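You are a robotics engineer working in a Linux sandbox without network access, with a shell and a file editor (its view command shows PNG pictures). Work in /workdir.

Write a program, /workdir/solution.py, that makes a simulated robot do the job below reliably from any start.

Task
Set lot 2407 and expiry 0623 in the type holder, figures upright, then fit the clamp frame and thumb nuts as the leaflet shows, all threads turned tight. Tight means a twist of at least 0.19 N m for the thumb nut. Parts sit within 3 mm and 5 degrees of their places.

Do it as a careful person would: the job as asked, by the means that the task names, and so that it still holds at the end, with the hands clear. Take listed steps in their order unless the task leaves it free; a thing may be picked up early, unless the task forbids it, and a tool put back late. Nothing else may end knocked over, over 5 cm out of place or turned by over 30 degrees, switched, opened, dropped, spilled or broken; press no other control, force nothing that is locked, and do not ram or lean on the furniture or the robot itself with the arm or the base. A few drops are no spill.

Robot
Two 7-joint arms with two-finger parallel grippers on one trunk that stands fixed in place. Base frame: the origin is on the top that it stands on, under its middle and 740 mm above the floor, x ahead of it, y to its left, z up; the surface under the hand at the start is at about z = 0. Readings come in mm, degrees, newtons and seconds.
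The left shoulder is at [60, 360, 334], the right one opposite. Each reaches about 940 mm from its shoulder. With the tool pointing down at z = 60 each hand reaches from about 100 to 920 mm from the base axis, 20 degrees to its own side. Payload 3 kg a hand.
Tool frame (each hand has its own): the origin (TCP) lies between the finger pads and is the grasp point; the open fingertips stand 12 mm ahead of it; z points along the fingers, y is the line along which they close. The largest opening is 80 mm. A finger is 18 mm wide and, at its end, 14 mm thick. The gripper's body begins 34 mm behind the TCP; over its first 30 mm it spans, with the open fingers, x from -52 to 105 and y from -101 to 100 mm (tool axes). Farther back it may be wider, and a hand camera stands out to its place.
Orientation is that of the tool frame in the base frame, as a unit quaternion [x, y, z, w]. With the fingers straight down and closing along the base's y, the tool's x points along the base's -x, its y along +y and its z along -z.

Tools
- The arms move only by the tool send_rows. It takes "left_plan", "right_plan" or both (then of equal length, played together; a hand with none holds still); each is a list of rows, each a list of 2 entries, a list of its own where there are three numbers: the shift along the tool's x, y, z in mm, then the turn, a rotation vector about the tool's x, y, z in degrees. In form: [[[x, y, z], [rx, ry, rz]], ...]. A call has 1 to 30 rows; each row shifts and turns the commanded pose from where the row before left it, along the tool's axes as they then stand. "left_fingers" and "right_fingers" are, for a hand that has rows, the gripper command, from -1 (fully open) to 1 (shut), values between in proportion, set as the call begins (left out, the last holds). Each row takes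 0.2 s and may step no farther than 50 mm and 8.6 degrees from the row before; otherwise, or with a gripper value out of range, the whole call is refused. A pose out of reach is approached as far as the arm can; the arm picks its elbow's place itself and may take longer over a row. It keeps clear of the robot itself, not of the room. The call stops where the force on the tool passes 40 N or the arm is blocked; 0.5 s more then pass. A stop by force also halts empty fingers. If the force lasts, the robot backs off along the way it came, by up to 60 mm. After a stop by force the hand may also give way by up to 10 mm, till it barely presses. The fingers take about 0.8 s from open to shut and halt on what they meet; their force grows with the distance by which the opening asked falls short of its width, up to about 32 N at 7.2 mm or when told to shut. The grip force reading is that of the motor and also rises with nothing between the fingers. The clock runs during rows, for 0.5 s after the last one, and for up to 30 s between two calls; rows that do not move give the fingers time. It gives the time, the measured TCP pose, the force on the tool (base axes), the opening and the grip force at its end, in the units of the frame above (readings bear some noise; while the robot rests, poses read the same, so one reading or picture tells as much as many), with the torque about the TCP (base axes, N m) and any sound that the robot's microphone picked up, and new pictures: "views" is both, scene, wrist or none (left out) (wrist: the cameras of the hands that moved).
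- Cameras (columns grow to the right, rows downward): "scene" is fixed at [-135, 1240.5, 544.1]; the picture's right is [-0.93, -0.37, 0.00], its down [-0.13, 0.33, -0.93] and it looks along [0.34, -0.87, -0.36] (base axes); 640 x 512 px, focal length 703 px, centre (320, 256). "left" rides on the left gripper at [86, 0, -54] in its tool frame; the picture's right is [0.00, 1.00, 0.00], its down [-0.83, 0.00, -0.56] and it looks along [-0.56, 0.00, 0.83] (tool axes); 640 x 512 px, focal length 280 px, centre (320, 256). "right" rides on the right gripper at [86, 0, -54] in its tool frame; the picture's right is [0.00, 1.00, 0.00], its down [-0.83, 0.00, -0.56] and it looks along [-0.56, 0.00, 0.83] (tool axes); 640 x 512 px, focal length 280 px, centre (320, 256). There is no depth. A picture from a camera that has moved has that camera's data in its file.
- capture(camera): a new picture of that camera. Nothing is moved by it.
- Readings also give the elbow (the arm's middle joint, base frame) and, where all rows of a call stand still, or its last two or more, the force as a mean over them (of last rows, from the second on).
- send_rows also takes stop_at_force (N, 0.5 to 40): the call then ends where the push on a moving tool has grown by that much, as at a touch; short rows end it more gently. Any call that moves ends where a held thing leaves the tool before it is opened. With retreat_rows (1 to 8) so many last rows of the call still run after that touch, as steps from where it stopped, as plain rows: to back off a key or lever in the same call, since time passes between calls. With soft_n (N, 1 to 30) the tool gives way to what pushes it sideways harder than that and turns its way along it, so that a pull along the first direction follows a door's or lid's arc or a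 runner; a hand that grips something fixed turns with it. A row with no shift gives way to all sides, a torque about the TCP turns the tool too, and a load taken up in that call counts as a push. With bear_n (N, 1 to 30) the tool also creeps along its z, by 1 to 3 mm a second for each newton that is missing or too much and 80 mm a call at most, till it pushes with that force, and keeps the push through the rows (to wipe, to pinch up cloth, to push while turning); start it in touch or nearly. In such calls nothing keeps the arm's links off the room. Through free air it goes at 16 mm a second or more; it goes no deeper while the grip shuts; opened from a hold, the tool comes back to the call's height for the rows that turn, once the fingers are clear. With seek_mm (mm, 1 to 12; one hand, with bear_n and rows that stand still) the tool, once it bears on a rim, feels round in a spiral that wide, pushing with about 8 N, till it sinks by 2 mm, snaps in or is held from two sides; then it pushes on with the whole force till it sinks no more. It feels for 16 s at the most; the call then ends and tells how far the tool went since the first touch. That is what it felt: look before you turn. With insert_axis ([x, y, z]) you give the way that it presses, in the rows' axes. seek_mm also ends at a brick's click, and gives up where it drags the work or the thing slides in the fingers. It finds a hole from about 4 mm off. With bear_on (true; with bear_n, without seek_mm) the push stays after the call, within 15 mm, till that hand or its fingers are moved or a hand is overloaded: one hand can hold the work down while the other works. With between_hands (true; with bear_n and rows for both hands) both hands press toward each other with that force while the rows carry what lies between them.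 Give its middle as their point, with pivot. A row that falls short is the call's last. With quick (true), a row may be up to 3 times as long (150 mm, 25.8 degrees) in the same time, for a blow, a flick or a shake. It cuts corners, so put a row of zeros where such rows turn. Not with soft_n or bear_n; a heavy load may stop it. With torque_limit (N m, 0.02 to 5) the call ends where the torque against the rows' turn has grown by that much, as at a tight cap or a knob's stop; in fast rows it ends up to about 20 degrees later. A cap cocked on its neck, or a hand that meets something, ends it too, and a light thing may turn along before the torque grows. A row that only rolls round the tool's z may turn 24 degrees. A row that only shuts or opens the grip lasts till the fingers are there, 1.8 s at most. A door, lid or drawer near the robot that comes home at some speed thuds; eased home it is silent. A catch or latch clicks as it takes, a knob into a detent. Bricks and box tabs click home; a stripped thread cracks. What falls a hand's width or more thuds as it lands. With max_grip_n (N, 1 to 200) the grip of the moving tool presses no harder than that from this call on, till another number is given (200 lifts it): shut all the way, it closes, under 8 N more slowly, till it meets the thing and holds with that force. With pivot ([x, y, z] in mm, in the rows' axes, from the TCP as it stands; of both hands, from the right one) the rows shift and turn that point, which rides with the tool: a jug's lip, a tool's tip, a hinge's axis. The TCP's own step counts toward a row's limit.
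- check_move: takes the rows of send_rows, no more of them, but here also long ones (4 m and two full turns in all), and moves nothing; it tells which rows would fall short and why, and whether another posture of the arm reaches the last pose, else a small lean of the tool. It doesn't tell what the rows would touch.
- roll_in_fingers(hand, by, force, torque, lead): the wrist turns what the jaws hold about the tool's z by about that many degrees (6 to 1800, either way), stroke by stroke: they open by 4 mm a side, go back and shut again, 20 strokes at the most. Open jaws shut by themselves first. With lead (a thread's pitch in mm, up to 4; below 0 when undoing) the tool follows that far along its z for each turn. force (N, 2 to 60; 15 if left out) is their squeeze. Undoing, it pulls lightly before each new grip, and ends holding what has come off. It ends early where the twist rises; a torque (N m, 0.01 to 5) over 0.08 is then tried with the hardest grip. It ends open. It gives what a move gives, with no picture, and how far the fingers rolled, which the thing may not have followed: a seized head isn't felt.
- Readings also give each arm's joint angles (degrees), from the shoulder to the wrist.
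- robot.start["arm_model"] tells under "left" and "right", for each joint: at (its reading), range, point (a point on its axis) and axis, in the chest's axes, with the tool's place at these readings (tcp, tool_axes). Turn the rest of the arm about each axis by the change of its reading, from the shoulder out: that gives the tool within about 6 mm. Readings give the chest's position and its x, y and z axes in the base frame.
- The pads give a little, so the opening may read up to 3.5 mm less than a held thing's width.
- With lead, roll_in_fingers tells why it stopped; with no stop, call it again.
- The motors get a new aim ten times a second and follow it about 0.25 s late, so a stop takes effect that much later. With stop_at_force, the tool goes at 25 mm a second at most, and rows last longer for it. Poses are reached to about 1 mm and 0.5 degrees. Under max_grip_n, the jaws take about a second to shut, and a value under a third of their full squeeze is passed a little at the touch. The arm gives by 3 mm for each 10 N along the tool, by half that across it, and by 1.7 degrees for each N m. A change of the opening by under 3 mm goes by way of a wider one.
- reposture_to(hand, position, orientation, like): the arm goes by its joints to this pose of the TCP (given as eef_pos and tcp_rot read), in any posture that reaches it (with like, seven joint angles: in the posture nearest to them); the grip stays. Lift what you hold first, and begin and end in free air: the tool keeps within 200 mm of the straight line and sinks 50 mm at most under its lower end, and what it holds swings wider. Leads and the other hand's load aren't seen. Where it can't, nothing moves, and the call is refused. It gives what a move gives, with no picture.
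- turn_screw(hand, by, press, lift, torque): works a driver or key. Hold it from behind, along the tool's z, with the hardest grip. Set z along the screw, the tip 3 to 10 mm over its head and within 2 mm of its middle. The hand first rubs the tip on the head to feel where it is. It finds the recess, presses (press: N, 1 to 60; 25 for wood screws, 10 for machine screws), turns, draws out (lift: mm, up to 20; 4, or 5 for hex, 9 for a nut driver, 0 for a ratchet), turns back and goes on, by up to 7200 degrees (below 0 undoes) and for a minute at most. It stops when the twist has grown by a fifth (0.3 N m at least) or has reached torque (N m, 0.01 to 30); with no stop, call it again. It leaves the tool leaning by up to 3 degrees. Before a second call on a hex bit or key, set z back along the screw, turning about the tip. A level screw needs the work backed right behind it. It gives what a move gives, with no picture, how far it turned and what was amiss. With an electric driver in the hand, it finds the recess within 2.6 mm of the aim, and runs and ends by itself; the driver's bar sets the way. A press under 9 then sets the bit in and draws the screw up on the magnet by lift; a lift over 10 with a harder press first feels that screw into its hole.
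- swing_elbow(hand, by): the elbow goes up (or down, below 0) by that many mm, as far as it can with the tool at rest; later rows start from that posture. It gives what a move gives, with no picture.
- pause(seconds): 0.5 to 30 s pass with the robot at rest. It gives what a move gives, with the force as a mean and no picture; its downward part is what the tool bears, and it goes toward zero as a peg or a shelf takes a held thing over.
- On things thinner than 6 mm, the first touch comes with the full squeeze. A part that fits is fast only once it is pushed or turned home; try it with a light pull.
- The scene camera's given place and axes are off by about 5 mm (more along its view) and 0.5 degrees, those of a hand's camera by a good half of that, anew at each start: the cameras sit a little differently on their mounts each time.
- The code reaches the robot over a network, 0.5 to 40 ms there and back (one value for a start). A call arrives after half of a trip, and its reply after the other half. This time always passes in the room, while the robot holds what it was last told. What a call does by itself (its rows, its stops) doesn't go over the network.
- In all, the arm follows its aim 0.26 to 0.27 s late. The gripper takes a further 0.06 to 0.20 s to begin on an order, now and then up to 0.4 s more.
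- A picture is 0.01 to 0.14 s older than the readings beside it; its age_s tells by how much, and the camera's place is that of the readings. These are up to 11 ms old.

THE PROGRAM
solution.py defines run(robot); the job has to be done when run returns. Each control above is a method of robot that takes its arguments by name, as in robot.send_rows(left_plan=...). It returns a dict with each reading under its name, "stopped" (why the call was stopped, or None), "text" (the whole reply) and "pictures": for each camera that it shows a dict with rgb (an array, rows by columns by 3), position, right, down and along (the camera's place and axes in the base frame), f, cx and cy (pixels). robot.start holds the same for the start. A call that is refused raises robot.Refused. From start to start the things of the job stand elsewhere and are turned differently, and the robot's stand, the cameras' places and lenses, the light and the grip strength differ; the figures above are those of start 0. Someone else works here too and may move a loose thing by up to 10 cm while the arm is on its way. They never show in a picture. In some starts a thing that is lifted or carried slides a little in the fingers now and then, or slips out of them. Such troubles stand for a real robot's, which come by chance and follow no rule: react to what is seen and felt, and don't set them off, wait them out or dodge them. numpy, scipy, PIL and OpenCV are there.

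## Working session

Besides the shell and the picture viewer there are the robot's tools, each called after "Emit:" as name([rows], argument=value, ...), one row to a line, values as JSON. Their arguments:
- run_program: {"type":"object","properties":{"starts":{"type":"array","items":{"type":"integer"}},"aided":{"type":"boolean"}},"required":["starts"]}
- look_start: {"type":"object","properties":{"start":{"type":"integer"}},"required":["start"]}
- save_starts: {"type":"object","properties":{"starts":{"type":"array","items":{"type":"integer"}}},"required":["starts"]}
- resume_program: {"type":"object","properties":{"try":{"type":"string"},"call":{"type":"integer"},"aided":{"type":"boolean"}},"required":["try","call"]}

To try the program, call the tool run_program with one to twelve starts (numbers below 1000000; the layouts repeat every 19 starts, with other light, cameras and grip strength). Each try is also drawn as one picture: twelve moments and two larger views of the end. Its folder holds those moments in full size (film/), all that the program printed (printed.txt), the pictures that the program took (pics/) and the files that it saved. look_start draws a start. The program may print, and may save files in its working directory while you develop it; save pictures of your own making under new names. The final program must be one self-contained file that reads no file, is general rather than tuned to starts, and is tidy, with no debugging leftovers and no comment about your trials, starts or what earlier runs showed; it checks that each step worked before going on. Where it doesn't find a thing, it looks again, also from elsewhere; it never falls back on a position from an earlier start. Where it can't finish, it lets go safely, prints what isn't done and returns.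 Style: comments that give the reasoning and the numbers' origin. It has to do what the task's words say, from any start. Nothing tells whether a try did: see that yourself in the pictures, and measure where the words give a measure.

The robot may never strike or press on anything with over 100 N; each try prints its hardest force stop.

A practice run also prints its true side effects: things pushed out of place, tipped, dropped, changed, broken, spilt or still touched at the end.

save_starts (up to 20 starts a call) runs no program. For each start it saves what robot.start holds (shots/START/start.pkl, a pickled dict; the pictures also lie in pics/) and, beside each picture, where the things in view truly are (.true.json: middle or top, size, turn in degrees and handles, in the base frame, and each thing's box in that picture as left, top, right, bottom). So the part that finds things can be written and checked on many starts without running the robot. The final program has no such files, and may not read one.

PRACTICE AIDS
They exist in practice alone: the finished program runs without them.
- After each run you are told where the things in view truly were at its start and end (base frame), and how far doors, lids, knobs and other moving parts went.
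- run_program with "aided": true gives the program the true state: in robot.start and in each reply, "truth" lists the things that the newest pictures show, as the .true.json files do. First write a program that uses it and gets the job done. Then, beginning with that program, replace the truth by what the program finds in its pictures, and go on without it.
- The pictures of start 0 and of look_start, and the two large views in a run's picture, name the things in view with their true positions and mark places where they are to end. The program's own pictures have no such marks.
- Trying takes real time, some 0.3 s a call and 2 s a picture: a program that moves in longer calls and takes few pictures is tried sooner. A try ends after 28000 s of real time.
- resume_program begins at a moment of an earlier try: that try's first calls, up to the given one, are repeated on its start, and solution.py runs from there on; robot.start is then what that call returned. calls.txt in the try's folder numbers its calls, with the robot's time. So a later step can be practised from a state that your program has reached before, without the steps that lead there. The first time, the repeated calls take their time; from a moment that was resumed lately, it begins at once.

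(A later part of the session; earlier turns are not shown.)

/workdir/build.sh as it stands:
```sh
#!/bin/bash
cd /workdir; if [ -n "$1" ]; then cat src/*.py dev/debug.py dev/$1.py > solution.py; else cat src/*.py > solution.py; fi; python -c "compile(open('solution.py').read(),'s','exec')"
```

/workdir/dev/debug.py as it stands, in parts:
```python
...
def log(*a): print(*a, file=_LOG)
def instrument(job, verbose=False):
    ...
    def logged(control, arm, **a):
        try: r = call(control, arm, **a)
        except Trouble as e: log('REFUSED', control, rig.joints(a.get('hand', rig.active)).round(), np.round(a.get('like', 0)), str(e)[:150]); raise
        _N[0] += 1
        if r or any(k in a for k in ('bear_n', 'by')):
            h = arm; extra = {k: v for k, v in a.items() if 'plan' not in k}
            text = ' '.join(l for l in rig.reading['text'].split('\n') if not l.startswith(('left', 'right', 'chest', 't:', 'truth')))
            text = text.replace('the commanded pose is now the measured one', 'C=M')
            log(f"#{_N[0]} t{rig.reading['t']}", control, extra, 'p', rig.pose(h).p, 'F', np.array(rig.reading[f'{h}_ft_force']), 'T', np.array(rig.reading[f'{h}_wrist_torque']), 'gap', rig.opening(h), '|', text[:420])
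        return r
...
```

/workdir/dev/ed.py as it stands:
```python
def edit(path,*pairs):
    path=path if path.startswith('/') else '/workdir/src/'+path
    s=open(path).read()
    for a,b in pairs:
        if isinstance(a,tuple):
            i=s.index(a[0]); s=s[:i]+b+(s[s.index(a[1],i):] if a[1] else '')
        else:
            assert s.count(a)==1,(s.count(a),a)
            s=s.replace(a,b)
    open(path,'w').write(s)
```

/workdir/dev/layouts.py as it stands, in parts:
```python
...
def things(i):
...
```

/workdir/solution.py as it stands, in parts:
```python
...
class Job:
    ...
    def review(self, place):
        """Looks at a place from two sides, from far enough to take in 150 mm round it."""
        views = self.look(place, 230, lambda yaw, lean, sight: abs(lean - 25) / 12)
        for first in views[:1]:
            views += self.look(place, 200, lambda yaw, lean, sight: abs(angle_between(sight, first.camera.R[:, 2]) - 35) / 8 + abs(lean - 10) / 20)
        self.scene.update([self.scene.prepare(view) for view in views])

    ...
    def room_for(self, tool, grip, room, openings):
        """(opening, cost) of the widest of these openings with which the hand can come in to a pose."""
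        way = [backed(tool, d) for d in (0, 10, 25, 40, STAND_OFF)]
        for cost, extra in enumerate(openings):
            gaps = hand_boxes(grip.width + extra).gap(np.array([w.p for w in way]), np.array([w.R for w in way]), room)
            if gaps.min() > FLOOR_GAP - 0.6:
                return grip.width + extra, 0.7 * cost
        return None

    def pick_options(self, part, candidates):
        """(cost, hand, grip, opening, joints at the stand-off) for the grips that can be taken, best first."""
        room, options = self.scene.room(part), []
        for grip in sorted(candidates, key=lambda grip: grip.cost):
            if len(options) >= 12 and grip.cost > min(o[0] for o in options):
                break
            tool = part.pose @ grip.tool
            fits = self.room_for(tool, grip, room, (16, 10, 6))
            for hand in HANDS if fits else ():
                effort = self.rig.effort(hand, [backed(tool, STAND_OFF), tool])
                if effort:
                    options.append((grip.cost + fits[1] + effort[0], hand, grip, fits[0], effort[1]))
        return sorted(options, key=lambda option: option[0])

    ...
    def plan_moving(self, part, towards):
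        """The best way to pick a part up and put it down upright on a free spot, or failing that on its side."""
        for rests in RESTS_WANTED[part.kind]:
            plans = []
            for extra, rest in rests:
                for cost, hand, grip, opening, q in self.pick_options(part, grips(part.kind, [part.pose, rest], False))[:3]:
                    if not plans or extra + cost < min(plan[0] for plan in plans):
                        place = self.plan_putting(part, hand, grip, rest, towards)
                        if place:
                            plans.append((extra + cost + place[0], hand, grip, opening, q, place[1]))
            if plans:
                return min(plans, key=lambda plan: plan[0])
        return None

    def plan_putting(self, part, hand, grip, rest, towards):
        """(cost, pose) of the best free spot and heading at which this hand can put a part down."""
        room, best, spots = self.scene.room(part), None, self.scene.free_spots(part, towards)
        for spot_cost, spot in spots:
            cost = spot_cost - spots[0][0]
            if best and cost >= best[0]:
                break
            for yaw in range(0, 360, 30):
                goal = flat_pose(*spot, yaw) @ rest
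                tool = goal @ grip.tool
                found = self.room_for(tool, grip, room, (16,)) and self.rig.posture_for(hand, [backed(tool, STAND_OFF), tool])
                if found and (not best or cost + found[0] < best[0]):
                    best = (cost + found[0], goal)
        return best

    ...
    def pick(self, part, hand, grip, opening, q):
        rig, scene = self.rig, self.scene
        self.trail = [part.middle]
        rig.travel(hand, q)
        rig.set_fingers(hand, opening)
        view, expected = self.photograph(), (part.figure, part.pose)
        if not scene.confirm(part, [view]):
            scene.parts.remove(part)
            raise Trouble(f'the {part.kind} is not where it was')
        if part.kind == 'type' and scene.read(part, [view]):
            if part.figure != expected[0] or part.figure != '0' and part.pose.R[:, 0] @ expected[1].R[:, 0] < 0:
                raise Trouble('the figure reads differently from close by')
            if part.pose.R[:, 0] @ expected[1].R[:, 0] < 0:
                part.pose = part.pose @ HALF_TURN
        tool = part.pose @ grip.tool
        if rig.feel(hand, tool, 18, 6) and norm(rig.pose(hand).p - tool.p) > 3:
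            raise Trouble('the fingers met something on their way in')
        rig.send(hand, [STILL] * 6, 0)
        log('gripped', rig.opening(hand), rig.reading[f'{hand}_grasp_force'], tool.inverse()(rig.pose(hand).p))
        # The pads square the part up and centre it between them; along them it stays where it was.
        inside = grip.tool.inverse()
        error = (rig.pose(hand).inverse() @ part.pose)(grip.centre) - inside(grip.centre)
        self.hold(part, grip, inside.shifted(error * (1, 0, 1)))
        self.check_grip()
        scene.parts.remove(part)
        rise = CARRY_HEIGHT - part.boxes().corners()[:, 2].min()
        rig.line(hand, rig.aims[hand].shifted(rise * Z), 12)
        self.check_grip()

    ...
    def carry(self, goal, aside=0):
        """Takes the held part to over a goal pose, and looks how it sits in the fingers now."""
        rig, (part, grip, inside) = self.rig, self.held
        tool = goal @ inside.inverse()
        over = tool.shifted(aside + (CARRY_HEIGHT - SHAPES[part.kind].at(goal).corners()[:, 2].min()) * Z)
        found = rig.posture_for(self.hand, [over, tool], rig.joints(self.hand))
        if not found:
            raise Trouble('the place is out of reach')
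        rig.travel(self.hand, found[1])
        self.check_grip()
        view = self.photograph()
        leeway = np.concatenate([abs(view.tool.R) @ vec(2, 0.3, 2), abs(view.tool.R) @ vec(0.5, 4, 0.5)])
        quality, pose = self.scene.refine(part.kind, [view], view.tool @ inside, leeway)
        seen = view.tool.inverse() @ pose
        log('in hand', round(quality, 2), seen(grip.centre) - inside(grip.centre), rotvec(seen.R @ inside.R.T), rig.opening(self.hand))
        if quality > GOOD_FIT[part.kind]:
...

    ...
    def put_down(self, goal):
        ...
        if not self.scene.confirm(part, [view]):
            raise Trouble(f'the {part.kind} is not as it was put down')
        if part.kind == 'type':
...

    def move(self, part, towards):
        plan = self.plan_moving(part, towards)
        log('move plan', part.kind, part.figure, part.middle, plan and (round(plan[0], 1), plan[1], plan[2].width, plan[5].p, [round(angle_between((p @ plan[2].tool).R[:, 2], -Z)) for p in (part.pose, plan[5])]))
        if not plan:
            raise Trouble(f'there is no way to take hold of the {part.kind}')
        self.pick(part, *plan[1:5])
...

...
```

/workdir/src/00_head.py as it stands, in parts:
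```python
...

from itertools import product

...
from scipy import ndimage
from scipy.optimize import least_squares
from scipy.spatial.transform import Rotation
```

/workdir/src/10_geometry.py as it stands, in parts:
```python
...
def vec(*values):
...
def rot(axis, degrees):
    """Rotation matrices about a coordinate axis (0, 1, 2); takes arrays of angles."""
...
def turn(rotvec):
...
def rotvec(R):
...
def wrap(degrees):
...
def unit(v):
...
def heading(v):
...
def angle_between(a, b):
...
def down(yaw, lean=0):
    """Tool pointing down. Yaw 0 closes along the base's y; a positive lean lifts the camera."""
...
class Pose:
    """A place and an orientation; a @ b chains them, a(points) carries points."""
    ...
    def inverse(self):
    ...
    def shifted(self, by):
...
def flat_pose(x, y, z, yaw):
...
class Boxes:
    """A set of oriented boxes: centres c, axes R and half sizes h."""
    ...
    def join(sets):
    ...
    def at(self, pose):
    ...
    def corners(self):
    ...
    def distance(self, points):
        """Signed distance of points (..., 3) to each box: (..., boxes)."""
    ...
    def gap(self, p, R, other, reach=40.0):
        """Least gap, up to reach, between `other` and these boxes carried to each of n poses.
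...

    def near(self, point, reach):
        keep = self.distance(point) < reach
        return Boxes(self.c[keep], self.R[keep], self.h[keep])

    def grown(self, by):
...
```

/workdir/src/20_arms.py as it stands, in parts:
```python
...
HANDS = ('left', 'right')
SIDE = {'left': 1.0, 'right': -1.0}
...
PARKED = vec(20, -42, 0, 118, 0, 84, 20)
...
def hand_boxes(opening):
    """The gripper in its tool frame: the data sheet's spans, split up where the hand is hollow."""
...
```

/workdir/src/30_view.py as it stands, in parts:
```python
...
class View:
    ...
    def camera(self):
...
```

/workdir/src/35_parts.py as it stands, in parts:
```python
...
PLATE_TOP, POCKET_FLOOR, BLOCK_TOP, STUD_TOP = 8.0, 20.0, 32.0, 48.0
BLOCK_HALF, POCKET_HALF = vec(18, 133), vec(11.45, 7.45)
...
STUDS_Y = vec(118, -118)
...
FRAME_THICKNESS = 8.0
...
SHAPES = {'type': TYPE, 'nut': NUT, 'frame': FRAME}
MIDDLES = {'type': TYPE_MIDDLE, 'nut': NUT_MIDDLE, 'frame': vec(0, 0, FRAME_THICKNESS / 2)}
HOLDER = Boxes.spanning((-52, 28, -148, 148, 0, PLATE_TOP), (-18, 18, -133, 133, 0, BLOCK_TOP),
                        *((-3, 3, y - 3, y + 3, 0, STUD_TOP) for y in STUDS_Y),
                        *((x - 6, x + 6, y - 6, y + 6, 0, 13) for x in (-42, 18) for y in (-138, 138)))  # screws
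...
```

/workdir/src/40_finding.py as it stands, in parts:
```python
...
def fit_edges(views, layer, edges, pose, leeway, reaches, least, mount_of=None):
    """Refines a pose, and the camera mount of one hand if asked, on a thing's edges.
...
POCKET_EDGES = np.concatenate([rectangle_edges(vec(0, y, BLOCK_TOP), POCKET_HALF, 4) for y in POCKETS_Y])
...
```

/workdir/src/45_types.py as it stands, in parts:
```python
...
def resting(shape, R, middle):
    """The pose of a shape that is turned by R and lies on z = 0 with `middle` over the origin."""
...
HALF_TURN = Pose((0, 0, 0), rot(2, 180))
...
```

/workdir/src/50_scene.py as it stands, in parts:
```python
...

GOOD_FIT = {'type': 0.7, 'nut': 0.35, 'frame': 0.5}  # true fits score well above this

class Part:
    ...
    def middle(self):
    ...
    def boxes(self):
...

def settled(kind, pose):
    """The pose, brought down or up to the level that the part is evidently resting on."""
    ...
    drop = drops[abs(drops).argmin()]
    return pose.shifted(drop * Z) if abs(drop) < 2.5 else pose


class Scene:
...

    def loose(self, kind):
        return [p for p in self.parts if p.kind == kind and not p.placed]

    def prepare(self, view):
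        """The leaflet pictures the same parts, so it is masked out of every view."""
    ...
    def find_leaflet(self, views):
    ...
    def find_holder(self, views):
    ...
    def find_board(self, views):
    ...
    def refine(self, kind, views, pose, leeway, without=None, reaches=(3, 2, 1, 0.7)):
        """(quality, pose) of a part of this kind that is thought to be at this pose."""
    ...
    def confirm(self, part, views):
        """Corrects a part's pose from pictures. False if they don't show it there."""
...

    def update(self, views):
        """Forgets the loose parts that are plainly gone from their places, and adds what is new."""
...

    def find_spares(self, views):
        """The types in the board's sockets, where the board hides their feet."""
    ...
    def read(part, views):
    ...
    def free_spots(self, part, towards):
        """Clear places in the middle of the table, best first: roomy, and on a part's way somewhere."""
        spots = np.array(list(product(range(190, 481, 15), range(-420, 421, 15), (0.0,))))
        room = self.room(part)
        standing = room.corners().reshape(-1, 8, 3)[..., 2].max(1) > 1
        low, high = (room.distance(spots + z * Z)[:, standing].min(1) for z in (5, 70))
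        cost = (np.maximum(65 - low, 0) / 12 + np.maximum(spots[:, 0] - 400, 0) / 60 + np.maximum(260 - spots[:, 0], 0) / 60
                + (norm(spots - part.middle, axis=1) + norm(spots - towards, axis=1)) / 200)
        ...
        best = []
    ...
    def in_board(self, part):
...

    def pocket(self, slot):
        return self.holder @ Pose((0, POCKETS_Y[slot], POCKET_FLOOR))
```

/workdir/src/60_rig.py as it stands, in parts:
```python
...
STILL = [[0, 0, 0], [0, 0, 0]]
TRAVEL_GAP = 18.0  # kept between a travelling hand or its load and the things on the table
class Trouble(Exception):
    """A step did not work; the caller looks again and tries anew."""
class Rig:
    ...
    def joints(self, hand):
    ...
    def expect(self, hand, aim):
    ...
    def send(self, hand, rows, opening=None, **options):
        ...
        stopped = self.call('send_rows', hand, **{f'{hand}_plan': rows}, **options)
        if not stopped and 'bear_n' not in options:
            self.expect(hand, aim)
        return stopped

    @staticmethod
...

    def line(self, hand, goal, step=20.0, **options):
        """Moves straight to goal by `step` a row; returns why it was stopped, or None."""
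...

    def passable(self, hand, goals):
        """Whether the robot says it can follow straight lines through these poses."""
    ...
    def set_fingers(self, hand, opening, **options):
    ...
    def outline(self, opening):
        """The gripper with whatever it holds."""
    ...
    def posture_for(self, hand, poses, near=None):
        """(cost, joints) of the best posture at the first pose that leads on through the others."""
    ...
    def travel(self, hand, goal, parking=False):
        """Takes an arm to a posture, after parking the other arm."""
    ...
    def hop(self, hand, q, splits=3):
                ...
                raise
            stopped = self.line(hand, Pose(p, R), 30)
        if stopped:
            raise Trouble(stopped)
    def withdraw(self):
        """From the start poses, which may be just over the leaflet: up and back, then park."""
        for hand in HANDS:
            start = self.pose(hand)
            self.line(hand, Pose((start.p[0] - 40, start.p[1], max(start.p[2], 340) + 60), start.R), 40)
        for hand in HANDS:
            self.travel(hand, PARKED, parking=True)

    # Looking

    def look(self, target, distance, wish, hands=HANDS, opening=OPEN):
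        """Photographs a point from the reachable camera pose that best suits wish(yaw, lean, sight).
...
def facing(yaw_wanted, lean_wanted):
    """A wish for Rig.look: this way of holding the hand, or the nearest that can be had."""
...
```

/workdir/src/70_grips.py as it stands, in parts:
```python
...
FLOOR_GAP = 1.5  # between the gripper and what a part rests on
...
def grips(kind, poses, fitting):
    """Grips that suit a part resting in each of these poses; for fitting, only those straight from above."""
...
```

```bash
cd /workdir
python - <<'EOF'
import sys; sys.path.insert(0,'/workdir/dev')
from ed import edit
edit('60_rig.py',
("""        if not stopped and 'bear_n' not in options:
            self.expect(hand, aim)
        return stopped
""","""        if 'bear_n' in options:
            aim = Pose((*aim.p[:2], self.pose(hand).p[2]), aim.R)
        if not stopped and 'seek_mm' not in options:
            self.expect(hand, aim)
        return stopped
"""),
(("    def line(self, hand","    def passable"),'''    def line(self, hand, goal, step=20.0):
        """Moves straight to goal by `step` a row."""
        rows = self.rows(self.aims[hand], goal, step)
        for i in range(0, len(rows), 30):
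            stopped = self.send(hand, rows[i:i + 30])
            if stopped:
                raise Trouble(stopped)

    def feel(self, hand, goal, last, force):
        """Goes straight to goal, the last millimetres slowly and only till the push grows by `force`.

        A stop takes effect 0.25 s late: at 1.25 mm a row that is 1.5 mm, or 5 N more.
        Returns whether it met something.
        """
        way = self.aims[hand].p - goal.p
        if norm(way) > last + 2:
            self.line(hand, goal.shifted(last * unit(way)), 8)
        rows = self.rows(self.aims[hand], goal, 1.25)
        return any(self.send(hand, rows[i:i + 30], stop_at_force=force) for i in range(0, len(rows), 30))

'''),
("""            stopped = self.line(hand, Pose(p, R), 30)
        if stopped:""","""            return self.line(hand, Pose(p, R), 30)
        if stopped:"""),
("""        for hand in HANDS:
            self.travel(hand, PARKED, parking=True)
""","""        for hand in HANDS:
            self.travel(hand, PARKED, parking=True)

    def rise(self, hand, height):
        \"\"\"Straight up, till all of the gripper and its load is at that height.\"\"\"
        lowest = self.outline(self.opening(hand)).at(self.aims[hand]).corners()[:, 2].min()
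        if lowest < height - 1:
            self.line(hand, self.aims[hand].shifted((height - lowest) * Z), 12)
"""))
EOF
cat > src/80_job.py <<'EOF'
# ---------------------------------------------------------------------------
# Looking round, and taking parts up and putting them down.
# ---------------------------------------------------------------------------

STAND_OFF = 55.0  # from here the camera sees a part whole, ahead of the fingertips
CARRY_HEIGHT = STUD_TOP + TRAVEL_GAP + 6  # of a carried part's underside

# Places to photograph, as (x, y, lean of the hand); the right hand takes their mirror images.
OVERVIEW = ((480, 380, 15), (480, 110, 15), (225, 70, 34), (260, 330, 34))
OUTSKIRTS = ((540, 500, 20), (330, 540, 34), (150, 540, 34), (110, 140, 25), (380, 130, 34))

# How a part is best put down, as (extra cost, pose). A tilt of 12 degrees is well short of toppling
# it, and spares the wrist that much of a quarter turn. One that is upside down takes two goes.
RESTS_WANTED = {
    kind: [[(0, Pose((0, 0, 0)))] + [(1, resting(SHAPES[kind], rot(axis, tilt), MIDDLES[kind])) for axis in (0, 1) for tilt in (-12, 12)],
           [(0, resting(SHAPES[kind], rot(0, tilt), MIDDLES[kind])) for tilt in (-90, 90)]] for kind in ('type', 'nut')}
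RESTS_WANTED['frame'] = [[(0, Pose((0, 0, 0)))]]


def backed(pose, by):
    return pose @ Pose((0, 0, -by))


def rolled(pose, degrees):
    return pose @ Pose((0, 0, 0), rot(2, degrees))


class Worker:
    def __init__(self, robot):
        self.scene = Scene()
        self.rig = Rig(robot, self.scene.room)
        self.held = None  # the part in the fingers
        self.grip = None  # how it was taken
        self.inside = None  # its pose in the tool frame
        self.scene_of_work = None  # where to look first after a trouble
        self.searches = 0

    @property
    def hand(self):
        return self.rig.active

    # Finding things

    def look(self, target, distance, wish, hands=HANDS):
        view = self.rig.look(target, distance, wish, hands)
        return [view] if view else []

    def photograph(self):
        return self.scene.prepare(self.rig.photograph(self.hand))

    def overview(self):
        """Pictures of the whole table, each time from other places. At 285 mm a pixel is a millimetre."""
        places, shift = (OVERVIEW, OUTSKIRTS)[self.searches % 2], (0, 45, -45)[self.searches // 2 % 3]
        self.searches += 1
        views = []
        for hand in sorted(HANDS, key=lambda hand: hand != self.hand):
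            for x, y, lean in places:
                views += self.look(vec(x, SIDE[hand] * y + shift, 0), 285, facing(shift, lean), (hand,))
        return views

    def search(self):
        self.scene.update([self.scene.prepare(view) for view in self.overview()])

    def review(self, place):
        """Looks at a place from two sides, from far enough to take in 150 mm round it."""
        views = self.look(place, 230, lambda yaw, lean, sight: abs(lean - 25) / 12)
        for first in views[:1]:
            views += self.look(place, 200, lambda yaw, lean, sight: abs(angle_between(sight, first.camera.R[:, 2]) - 35) / 8 + abs(lean - 10) / 20)
        self.scene.update([self.scene.prepare(view) for view in views])

    # Planning

    @staticmethod
    def room_for(tool, grip, room, openings):
        """(opening, cost) of the widest of these openings with which the hand can come in to a pose."""
        way = [backed(tool, d) for d in (0, 10, 25, 40, STAND_OFF)]
        for cost, extra in enumerate(openings):
            gaps = hand_boxes(grip.width + extra).gap(np.array([w.p for w in way]), np.array([w.R for w in way]), room)
            if gaps.min() > FLOOR_GAP - 0.6:
                return grip.width + extra, 0.7 * cost
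        return None

    def pick_options(self, part, candidates):
        """(cost, hand, grip, opening, joints at the stand-off) for the grips that can be taken, best first."""
        room, options = self.scene.room(part), []
        for grip in sorted(candidates, key=lambda grip: grip.cost):
            if len(options) >= 12 and grip.cost > min(o[0] for o in options):
                break
            tool = part.pose @ grip.tool
            fits = self.room_for(tool, grip, room, (16, 10, 6))
            for hand in HANDS if fits else ():
                effort = self.rig.effort(hand, [backed(tool, STAND_OFF), tool])
                if effort:
                    options.append((grip.cost + fits[1] + effort[0], hand, grip, fits[0], effort[1]))
        return sorted(options, key=lambda option: option[0])

    def plan_fitting(self, part, goals, stroke):
        """The best way to pick a part up and, with the same grip, fit it in one of the goal poses and roll it."""
        best, costs = None, {}
        if part.upright:
            for cost, hand, grip, opening, q in self.pick_options(part, grips(part.kind, [part.pose, goals[0]], True)):
                for goal in goals:
                    tool = goal @ grip.tool
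                    key = hand, round(tool.yaw / 5)
                    if key not in costs:
                        costs[key] = self.rig.posture_for(hand, [backed(tool, 45)] + [rolled(tool, a) for a in range(0, stroke + 1, 24)])
                    if costs[key] and (best is None or cost + costs[key][0] < best[0]):
                        best = (cost + costs[key][0], hand, grip, opening, q, goal)
        return best

    def plan_moving(self, part, towards):
        """The best way to pick a part up and put it down upright on a free spot, or failing that on its side."""
        for rests in RESTS_WANTED[part.kind]:
            plans = []
            for extra, rest in rests:
                for cost, hand, grip, opening, q in self.pick_options(part, grips(part.kind, [part.pose, rest], False))[:3]:
                    if not plans or extra + cost < min(plan[0] for plan in plans):
                        place = self.plan_putting(part, hand, grip, rest, towards)
                        if place:
                            plans.append((extra + cost + place[0], hand, grip, opening, q, place[1]))
            if plans:
                return min(plans, key=lambda plan: plan[0])
        return None

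    def plan_putting(self, part, hand, grip, rest, towards):
        """(cost, pose) of the best free spot and heading at which this hand can put a part down."""
        room, best, spots = self.scene.room(part), None, self.scene.free_spots(part, towards)
        standing = room.above(1)
        for spot_cost, spot in spots:
            cost = spot_cost - spots[0][0]
            if best and cost >= best[0]:
                break
            for yaw in range(0, 360, 30):
                goal = flat_pose(*spot, yaw) @ rest
                tool = goal @ grip.tool
                found = (SHAPES[part.kind].gap(goal.p[None], goal.R[None], standing)[0] > 10
                         and self.room_for(tool, grip, room, (16,))
                         and self.rig.posture_for(hand, [backed(tool, STAND_OFF), tool]))
                if found and (not best or cost + found[0] < best[0]):
                    best = (cost + found[0], goal)
        return best

    # Handling

    def pick(self, part, hand, grip, opening, q):
        rig, scene = self.rig, self.scene
        self.scene_of_work = part.middle
        rig.travel(hand, q)
        rig.set_fingers(hand, opening)
        view, figure, planned = self.photograph(), part.figure, part.pose
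        if not scene.confirm(part, [view]):
            scene.parts.remove(part)
            raise Trouble(f'the {part.kind} is not where it was')
        if part.kind == 'type' and scene.read(part, [view]):
            reversed_ = part.pose.R[:, 0] @ planned.R[:, 0] < 0
            if figure is not None and (part.figure != figure or reversed_ and figure != '0'):
                raise Trouble('the figure reads differently from close by')
            if reversed_:
                part.pose, part.figure = part.pose @ HALF_TURN, figure
        tool = part.pose @ grip.tool
        if rig.feel(hand, tool, 18, 6) and norm(rig.pose(hand).p - tool.p) > 3:
            scene.parts.remove(part)
            raise Trouble('the fingers met something on their way in')
        rig.send(hand, [STILL] * 6, 0)
        log('gripped', rig.opening(hand), rig.reading[f'{hand}_grasp_force'], tool.inverse()(rig.pose(hand).p))
        scene.parts.remove(part)
        self.grip = grip
        if not self.grip_is_true():
            rig.set_fingers(hand, opening)
            raise Trouble(f'the fingers did not close on the {part.kind} as they should')
        # The pads square the part up and centre it between them; along them it stays where it was.
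        inside = grip.tool.inverse()
        error = (rig.pose(hand).inverse() @ part.pose)(grip.centre) - inside(grip.centre)
        self.hold(part, inside.shifted(error * (1, 0, 1)))
        rig.rise(hand, CARRY_HEIGHT)
        self.check_grip()

    def hold(self, part, inside):
        self.held, self.inside = part, inside
        self.rig.load = SHAPES[part.kind].at(inside)

    def grip_is_true(self):
        # The pads give by up to 3.5 mm.
        return -4.5 < self.rig.opening(self.hand) - self.grip.width < 1.5

    def check_grip(self):
        if not self.grip_is_true():
            raise Trouble(f'the {self.held.kind} has slipped')

    def carry(self, goal, aside=0, stroke=0):
        """Takes the held part to over a goal pose, in a posture that lets the hand go down and roll there."""
        rig, tool = self.rig, goal @ self.inside.inverse()
        lowest = rig.outline(rig.opening(self.hand)).at(tool).corners()[:, 2].min()
        way = [tool.shifted(aside + (CARRY_HEIGHT - lowest) * Z)] + [rolled(tool, a) for a in range(0, stroke + 1, 24)]
        found = rig.posture_for(self.hand, way, rig.joints(self.hand))
        if not found:
            raise Trouble('the place is out of reach')
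        rig.travel(self.hand, found[1])

    def inspect(self):
        """Looks how the held part sits in the fingers now. It can slide along the pads and swivel between them."""
        view = self.photograph()
        fits = []
        for slide, swivel, reaches in ((2, 4, (3, 2, 1, 0.7)), (5, 15, (8, 6, 4, 3, 2, 1, 0.7))):
            leeway = np.concatenate([abs(view.tool.R) @ vec(slide, 0.3, slide), abs(view.tool.R) @ vec(0.5, swivel, 0.5)])
            fits.append(self.scene.refine(self.held.kind, [view], view.tool @ self.inside, leeway, reaches=reaches))
        quality, pose = max(fits, key=lambda fit: fit[0])
        seen = view.tool.inverse() @ pose
        log('in hand', [round(f[0], 2) for f in fits], seen(self.grip.centre) - self.inside(self.grip.centre), rotvec(seen.R @ self.inside.R.T), self.rig.opening(self.hand))
        if quality > GOOD_FIT[self.held.kind]:
            self.hold(self.held, seen)
        return quality > GOOD_FIT[self.held.kind]

    def height_over(self, goal):
        """How far the held part is above its goal pose."""
        offset = goal.inverse()((self.rig.pose(self.hand) @ self.inside).p)
        log('   offset', offset)
        return offset[2]

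    def release(self, pose):
        """Lets the held part go, taking it to be at this pose, and backs off."""
        rig, part = self.rig, self.held
        rig.set_fingers(self.hand, max(self.grip.width, rig.opening(self.hand)) + 10)
        self.held = rig.load = None
        part.pose = pose
        self.scene.parts.append(part)
        self.scene_of_work = part.middle
        rig.line(self.hand, backed(rig.aims[self.hand], STAND_OFF), 10)

    def put_down(self, goal):
        rig, part = self.rig, self.held
        self.carry(goal)
        unsure = 0 if self.inspect() else 15
        tool = goal @ self.inside.inverse()
        rig.line(self.hand, tool.shifted(35 * Z), 12)
        rig.feel(self.hand, tool.shifted(-4 * Z), 12 + unsure, 3)
        self.height_over(goal)
        # Let go with a slight tilt, it rocks on to its foot.
        self.release(settled(part.kind, flat_pose(*goal.p, goal.yaw), 4) if goal.R[2, 2] > 0.9 else goal)
        view = self.photograph()
        if not self.scene.confirm(part, [view]):
            raise Trouble(f'the {part.kind} is not as it was put down')
        if part.kind == 'type':
            self.scene.read(part, [view])

    def move(self, part, towards):
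        self.scene_of_work = part.middle
        plan = self.plan_moving(part, towards)
        log('move plan', part.kind, part.figure, part.middle, part.pose.R[:, 2], plan and (round(plan[0], 1), plan[1], plan[2].width, plan[5].p, [round(angle_between((p @ plan[2].tool).R[:, 2], -Z)) for p in (part.pose, plan[5])]))
        if not plan:
            raise Trouble(f'there is no way to take hold of the {part.kind}')
        self.pick(part, *plan[1:5])
        self.put_down(plan[5])

    def get_clear(self):
        """Leaves the working hand empty and up in the air."""
        rig = self.rig
        if self.hand is None:
            return
        if self.held and rig.opening(self.hand) < 4:
            self.held = rig.load = None
            self.scene_of_work = rig.pose(self.hand).p * (1, 1, 0)
        rig.rise(self.hand, CARRY_HEIGHT)
        if self.held:
            self.put_down(self.held.pose)

    def recover(self):
        """After a trouble: gets clear and looks what has become of things. Further troubles may come of it."""
        for _ in range(3):
            try:
                self.get_clear()
                if self.scene_of_work is not None:
                    self.review(self.scene_of_work)
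                return
            except Trouble as trouble:
                log('TROUBLE in recovery:', trouble)
                continue


EOF
cat > src/90_steps.py <<'EOF'
# ---------------------------------------------------------------------------
# The steps of the leaflet.
# ---------------------------------------------------------------------------

CODE = '2407' + '0623'
TRIES = 10  # for any one step; standing a part up or looking for it counts as a try

STROKE = 120  # degrees that the wrist turns a nut in one grip
PITCH = 1.0  # M6
# Twists in N m. A nut runs down with under 0.05. The pads slip on its knurl at 0.3 to 0.4.
SEATING_TWIST, FINAL_TWIST, PROOF_TWIST = 0.15, 0.4, 0.24


class Job(Worker):
    def __init__(self, robot):
        super().__init__(robot)
        self.steps = {'withdrawing the hands': self.withdraw, 'finding the type holder': self.survey}
        self.steps.update({self.type_step(slot): partial(self.set_type, slot) for slot in range(len(CODE))})
        self.steps.update({'proofreading the code': self.proofread, 'the clamp frame': self.fit_frame,
                           'the thumb nut at the LOT end': partial(self.fit_nut, STUDS_Y[0]),
                           'the thumb nut at the EXP end': partial(self.fit_nut, STUDS_Y[1])})
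        self.done = set()
        self.types = {}  # by pocket
        self.first_views = []

    @staticmethod
    def type_step(slot):
        return f'figure {CODE[slot]} in pocket {slot + 1}'

    def undone(self):
        return [name for name in self.steps if name not in self.done]

    def work(self):
        """Always takes the first step that is not done. A step returns True once it has checked its result."""
        tries = dict.fromkeys(self.steps, TRIES)
        while self.undone() and tries[self.undone()[0]]:
            name = self.undone()[0]
            tries[name] -= 1
            log('==', name)
            try:
                if self.steps[name]():
                    self.done.add(name)
            except Trouble as trouble:
                print(f'{name}: {trouble}')
                log('TROUBLE', trouble)
                self.recover()

    def finish(self):
        """Leaves the hands empty and clear."""
        for _ in range(3):
            try:
                self.get_clear()
                if self.hand:
                    self.rig.travel(self.hand, PARKED, parking=True)
                return
            except Trouble as trouble:
                print(f'parking: {trouble}')

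    def withdraw(self):
        self.rig.withdraw()
        return True

    def survey(self):
        scene, views = self.scene, self.first_views
        views += self.overview()
        if not scene.find_leaflet(views) and self.searches < 2:
            return False
        for view in views:
            scene.prepare(view)
        if not scene.find_holder(views):
            return False
        self.calibrate(views)
        scene.fixed['holder'] = HOLDER.at(scene.holder)
        scene.find_board(views)
        scene.find_spares(views)
        scene.update(views)
        del scene.fixed['unknown']
        log('PARTS', scene.holder.p, scene.holder.yaw, *[f'\n  {p.kind} {p.figure} {p.middle} {p.pose.R[:, 2]}' for p in scene.parts])
        return True

    def calibrate(self, earlier):
        """Fits each camera's mount, and the holder's pose, to the pockets seen from three sides.

        The mounts are some 3 mm off the data sheet, and a type has 0.45 mm of play in its pocket.
        """
        scene, views, poses = self.scene, {}, []
        for hand in sorted(HANDS, key=lambda hand: hand != self.hand):
            views[hand] = [view for view in earlier if view.hand == hand]
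            for y, yaw, lean in ((50, 0, 20), (0, -90 * SIDE[hand], 0), (-50, 180, 10)):
                views[hand] += map(scene.prepare, self.look(scene.holder((0, y, BLOCK_TOP)), 150, facing(yaw, lean), (hand,)))
            pose, self.rig.mounts[hand], quality = fit_edges(
                views[hand], 'grey', lambda view, pose: POCKET_EDGES, scene.holder, vec(10, 10, 0.01, 0.01, 0.01, 3),
                (7, 5, 3, 1.5, 1, 1), 0.02, hand)
            log('calibrated', hand, pose.p, round(pose.yaw, 2), round(quality, 2))
            if quality < 0.6:
                raise Trouble(f'the {hand} camera could not be calibrated')
            poses.append(pose)
        scene.holder = flat_pose(*(poses[0].p + poses[1].p)[:2] / 2, 0, heading(poses[0].R[:, 0] + poses[1].R[:, 0]))

    def fetch(self, parts, goals, stroke=0):
        """Picks up one of the parts, for the one of the goal poses that is returned.

        Where something else has to be done first, that is done and None is returned.
        """
        scene = self.scene
        in_the_way = [part for part in scene.loose() if scene.on_block(part)]
        if not parts:
            self.search()
            return None
        plans = [(plan, part) for part in parts if in_the_way in ([], [part])
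                 for plan in [self.plan_fitting(part, goals, stroke)] if plan]
        log('fit plans', [(round(plan[0], 1), plan[1], part.middle.round()) for plan, part in plans])
        if not plans:
            self.move((in_the_way or sorted(parts, key=lambda part: not part.upright))[0], goals[0].p)
            return None
        plan, part = min(plans, key=lambda p: p[0][0] + norm(p[1].middle - goals[0].p) / 400)
        self.pick(part, *plan[1:5])
        return plan[5]

    def seat(self, goal, depth, slack, stroke=0):
        """Brings the held part over its place and presses it the last `depth` mm, less `slack`, into it."""
        rig, hand, kind = self.rig, self.hand, self.held.kind
        for _ in range(2):
            # Beside the block the part is seen against the table, not against the types already set.
            self.carry(goal, self.scene.holder.R @ vec(30, 0, 0), stroke)
            if not self.inspect() or not self.grip_is_true():
                raise Trouble(f'the {kind} has shifted in the fingers')
            tool = goal @ self.inside.inverse()
            for height in (depth + 14, depth + 3):
                rig.line(hand, tool.shifted(height * Z), 8)
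            self.height_over(goal)
            rig.send(hand, [STILL] * 10, bear_n=8)
            for radius in (2.5, 4.5):
                if self.height_over(goal) > slack and self.grip_is_true():
                    rig.send(hand, [STILL] * 6, bear_n=8, seek_mm=radius)
            self.check_grip()
            if self.height_over(goal) < slack:
                return
            rig.rise(hand, CARRY_HEIGHT)
        raise Trouble(f'the {kind} does not go into its place')

    def check_placed(self, part, goal, views):
        """Whether the pictures show a part in its place; if they don't, it counts as loose."""
        part.placed = self.scene.sits_at(part, goal, views)
        if not part.placed:
            self.scene_of_work = part.middle
            raise Trouble(f'the {part.kind} is not seen in its place')

    def set_type(self, slot):
        scene, figure, pocket = self.scene, CODE[slot], self.scene.pocket(slot)
        types = [part for part in scene.loose('type') if part.figure == figure]
        unread = [part for part in scene.loose('type') if part.figure is None and not scene.in_board(part)]
        if unread and not types:
            if not unread[0].upright:
                self.move(unread[0], pocket.p)
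                return False
            self.review(unread[0].middle)
            return False
        # A nought is the same either way up.
        goal = self.fetch(types, [pocket, pocket @ HALF_TURN][:1 + (figure == '0')])
        if not goal:
            return False
        part = self.types[slot] = self.held
        self.seat(goal, BLOCK_TOP - POCKET_FLOOR, 3)
        self.release(goal)
        self.check_placed(part, goal, [self.photograph()])
        return True

    def proofread(self):
        """Reads the whole code again before the frame locks it in."""
        scene = self.scene
        self.scene_of_work = scene.holder.p
        views = [scene.prepare(view) for y in (45, -45) for view in self.look(scene.holder((0, y, 48)), 140, facing(0, 25))]
        if not views:
            raise Trouble('the holder cannot be looked at')
        for slot, part in self.types.items():
            pocket = scene.pocket(slot)
            part.placed = (scene.sits_at(part, part.pose, views) and scene.read(part, views) and part.figure == CODE[slot]
                           and (part.figure == '0' or part.pose.R[:, 0] @ pocket.R[:, 0] > 0))
            if not part.placed:
                self.done.discard(self.type_step(slot))
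        if not all(part.placed for part in self.types.values()):
            raise Trouble('the code does not read as it should')
        return True

    def fit_frame(self):
        seat = self.scene.holder.shifted(BLOCK_TOP * Z)
        goal = self.fetch(self.scene.loose('frame'), [seat, seat @ HALF_TURN])
        if not goal:
            return False
        part = self.held
        self.seat(goal, STUD_TOP - BLOCK_TOP, 2)
        self.release(goal)
        self.check_placed(part, goal, [self.photograph()])
        return True

    def fit_nut(self, y):
        seat = self.scene.holder @ Pose((0, y, BLOCK_TOP + FRAME_THICKNESS))
        goal = self.fetch(self.scene.loose('nut'), [rolled(seat, yaw) for yaw in range(0, 360, 30)], STROKE)
        if not goal:
            return False
        part, thread = self.held, STUD_TOP - seat.p[2]
        # The stud's tip goes 1.5 mm into the nut before the thread takes.
        self.seat(goal, thread, thread - 0.5, STROKE)
        self.screw_down(goal)
        self.release(goal)
        self.check_placed(part, goal, [self.photograph()])
        return True

    def turn_nut(self, pivot, degrees, step, twist):
        """Grips, and turns clockwise about a vertical line. Returns (angle turned, whether the twist stopped it)."""
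        rig, hand = self.rig, self.hand
        start = rig.aims[hand]
        poses = [start] + [flat_pose(*pivot[:2], -PITCH * a / 360, -a) @ start.shifted(-pivot * (1, 1, 0))
                           for a in np.arange(step, degrees + 1, step)]
        rows = [rig.rows(a, b, 50, 8.6)[0] for a, b in zip(poses, poses[1:])]
        stopped = rig.send(hand, [STILL] + rows, 0, torque_limit=twist)
        log('   turn', round(wrap(start.yaw - rig.pose(hand).yaw)), rig.pose(hand).p, rig.reading[f'{hand}_ft_force'], rig.reading[f'{hand}_wrist_torque'], rig.opening(hand))
        self.check_grip()
        return wrap(start.yaw - rig.pose(hand).yaw), bool(stopped) and 'torque' in stopped

    def turn_back(self, goal):
        """Opens by 4.5 mm a side and goes back for the next stroke."""
        rig, hand = self.rig, self.hand
        back = wrap(rig.aims[hand].yaw - goal.yaw)
        count = 1 + int(abs(back) / 24)
        rows = [[[0, 0, 0], [0, 0, back / count]]] * count + rig.rows(rolled(rig.aims[hand], back), goal, 5)
        stopped = rig.send(hand, [STILL] + rows, self.grip.width + 9)
        if stopped:
            raise Trouble(stopped)

    def screw_down(self, goal):
        """Runs the held nut down its stud and tightens it, stroke by stroke."""
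        rig, hand = self.rig, self.hand
        start, turned = rig.aims[hand], 0.0
        pivot = (start @ self.inside).p
        lowest = (goal @ self.grip.tool).p[2]

        def stroke(degrees, step, twist):
            nonlocal pivot, turned
            if turned:
                self.turn_back(Pose((*goal.p[:2], max(start.p[2] - PITCH * turned / 360, lowest)), down(heading(-start.R[:, 0]))))
                pivot = goal.p
            angle, firm = self.turn_nut(pivot, degrees, step, twist)
            turned += max(angle, 10)
            return firm

        # Six turns bring it down on the frame; nine leave room for a late start of the thread.
        while turned < 9 * 360:
            if stroke(STROKE, 8, SEATING_TWIST):
                for _ in range(2):
                    stroke(48, 6, FINAL_TWIST)
                if stroke(48, 4, PROOF_TWIST):
                    log('   tight after', turned)
                    return
        self.release(goal)
        raise Trouble('the nut does not come tight')


def run(robot):
    job = Job(robot)
    try:
        job.work()
    finally:
        job.finish()
    print('Not done: ' + '; '.join(job.undone()) if job.undone() else 'The code is set, the frame is on and both nuts are tight.')
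EOF
python - <<'EOF'
import sys; sys.path.insert(0,'/workdir/dev')
from ed import edit
edit('00_head.py',("from itertools import product","from functools import partial\nfrom itertools import product"),("from scipy.optimize import least_squares\n",""))
edit('10_geometry.py',("""    def near(self, point, reach):
        keep = self.distance(point) < reach
        return Boxes(self.c[keep], self.R[keep], self.h[keep])
""","""    def only(self, keep):
        return Boxes(self.c[keep], self.R[keep], self.h[keep])

    def near(self, point, reach):
        return self.only(self.distance(point) < reach)

    def above(self, z):
        return self.only(self.corners().reshape(-1, 8, 3)[..., 2].max(1) > z)
"""))
edit('50_scene.py',
("def settled(kind, pose):","def settled(kind, pose, within=2.5):"),("if abs(drop) < 2.5 else","if abs(drop) < within else"),
("""    def loose(self, kind):
        return [p for p in self.parts if p.kind == kind and not p.placed]""","""    def loose(self, kind=None):
        return [p for p in self.parts if kind in (None, p.kind) and not p.placed]"""),
("""        room = self.room(part)
        standing = room.corners().reshape(-1, 8, 3)[..., 2].max(1) > 1
        low, high = (room.distance(spots + z * Z)[:, standing].min(1) for z in (5, 70))
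""","""        low = self.room(part).above(1).distance(spots + 5 * Z).min(1)
"""),
("""    def update(self, views):""",'''    def sits_at(self, part, goal, views):
        """Whether the pictures show a part down in its place. Sideways it is held there, but it could stand too high."""
        quality, pose = self.refine(part.kind, views, goal, vec(0.5, 0.5, 4, 1, 1, 0.5), part)
        rise = (part.boxes().corners() - SHAPES[part.kind].at(pose).corners())[:, 2]
        log('sits', part.kind, part.figure, round(quality, 2), pose.p - goal.p, rotvec(pose.R @ goal.R.T), abs(rise).max().round(1))
        return quality > GOOD_FIT[part.kind] and abs(rise).max() < 2.5

    def update(self, views):'''),
("""    def pocket(self, slot):""",'''    def on_block(self, part):
        x, y, z = self.holder.inverse()(part.middle)
        return abs(x) < BLOCK_HALF[0] + 5 and abs(y) < BLOCK_HALF[1] + 5 and z > POCKET_FLOOR + 5

    def pocket(self, slot):'''),
("GOOD_FIT = {'type': 0.7, 'nut': 0.35, 'frame': 0.5}","GOOD_FIT = {'type': 0.7, 'nut': 0.35, 'frame': 0.35}"))
s=open('/workdir/dev/debug.py').read()
s=s.replace("if r or any(k in a for k in ('bear_n', 'by')):","if r or any(k in a for k in ('seek_mm', 'by')):")
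open('/workdir/dev/debug.py','w').write(s)
EOF
cat > dev/full.py <<'EOF'
def run(robot):
    job = Job(robot); instrument(job)
    try:
        job.work(); job.finish()
    except Exception: log(traceback.format_exc()); print('EXCEPTION')
    log('UNDONE', job.undone()); print('undone', job.undone())
    finish(job)
EOF
./build.sh full && cd dev && cat > /tmp/feas.py <<'EOF'
import sys; sys.path.insert(0,'/workdir/dev')
from layouts import *
import time
class R: pass
for i in range(19):
    b=[t for t in things(i) if t['name']=='type board']
    if not b: print(i,'no board'); continue
    t=b[0]; H=flat_pose(*t['centre'][:2],0,t['yaw']+90)@Pose((-105,-275,0))
    sc=Scene(); del sc.fixed['unknown']; del sc.fixed['leaflet']; rig=Rig.__new__(Rig); rig.room=sc.room
    out=[]; t0=time.time()
    for y in STUDS_Y:
        for hand in HANDS:
            c=[rig.posture_for(hand,[backed(T,45)]+[rolled(T,a) for a in range(0,121,24)]) for yaw in range(0,360,30) for T in [Pose(H((0,y,60)),down(yaw))]]
            c=[k[0] for k in c if k]; out.append((len(c),round(float(min(c)),1) if c else None))
    print(i,H.p[:2],out,round(time.time()-t0,1))
EOF
python /tmp/feas.py
```

```text
0 [260. 150.] [(12, 2.3), (8, 0.8), (10, 0.5), (10, 0.5)] 4.4
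1 [260. -50.] [(11, 0.5), (9, 0.5), (9, 0.5), (12, 2.1)] 5.1
2 [260. -50.] [(11, 0.5), (9, 0.5), (9, 0.5), (12, 2.1)] 4.7
3 [ 210. -100.] [(10, 0.6), (9, 0.6), (4, 1.7), (0, None)] 5.1
4 [260. -50.] [(11, 0.5), (9, 0.5), (9, 0.5), (12, 2.1)] 4.6
5 [260.   0.] [(12, 1.1), (9, 0.5), (9, 0.5), (12, 1.0)] 5.0
6 [ 259.37 -306.1 ] [(9, 0.5), (12, 1.9), (0, None), (12, 2.3)] 4.6
7 [260.  50.] [(11, 2.2), (9, 0.5), (9, 0.5), (11, 0.6)] 5.6
8 [260.  50.] [(11, 2.2), (9, 0.5), (9, 0.5), (11, 0.6)] 5.2
9 [260. -50.] [(11, 0.5), (9, 0.5), (9, 0.5), (12, 2.1)] 5.5
10 [260. -50.] [(11, 0.5), (9, 0.5), (9, 0.5), (12, 2.1)] 5.5
11 [260. 150.] [(12, 2.3), (8, 0.8), (10, 0.5), (10, 0.5)] 4.7
12 [260.  50.] [(11, 2.2), (9, 0.5), (9, 0.5), (11, 0.6)] 6.2
13 [210.   0.] [(11, 2.3), (9, 0.5), (9, 0.5), (11, 2.2)] 6.3
14 [260. -50.] [(11, 0.5), (9, 0.5), (9, 0.5), (12, 2.1)] 5.3
15 [260.  50.] [(11, 2.2), (9, 0.5), (9, 0.5), (11, 0.6)] 5.3
16 [260. -50.] [(11, 0.5), (9, 0.5), (9, 0.5), (12, 2.1)] 5.6
17 no board
18 no board
```

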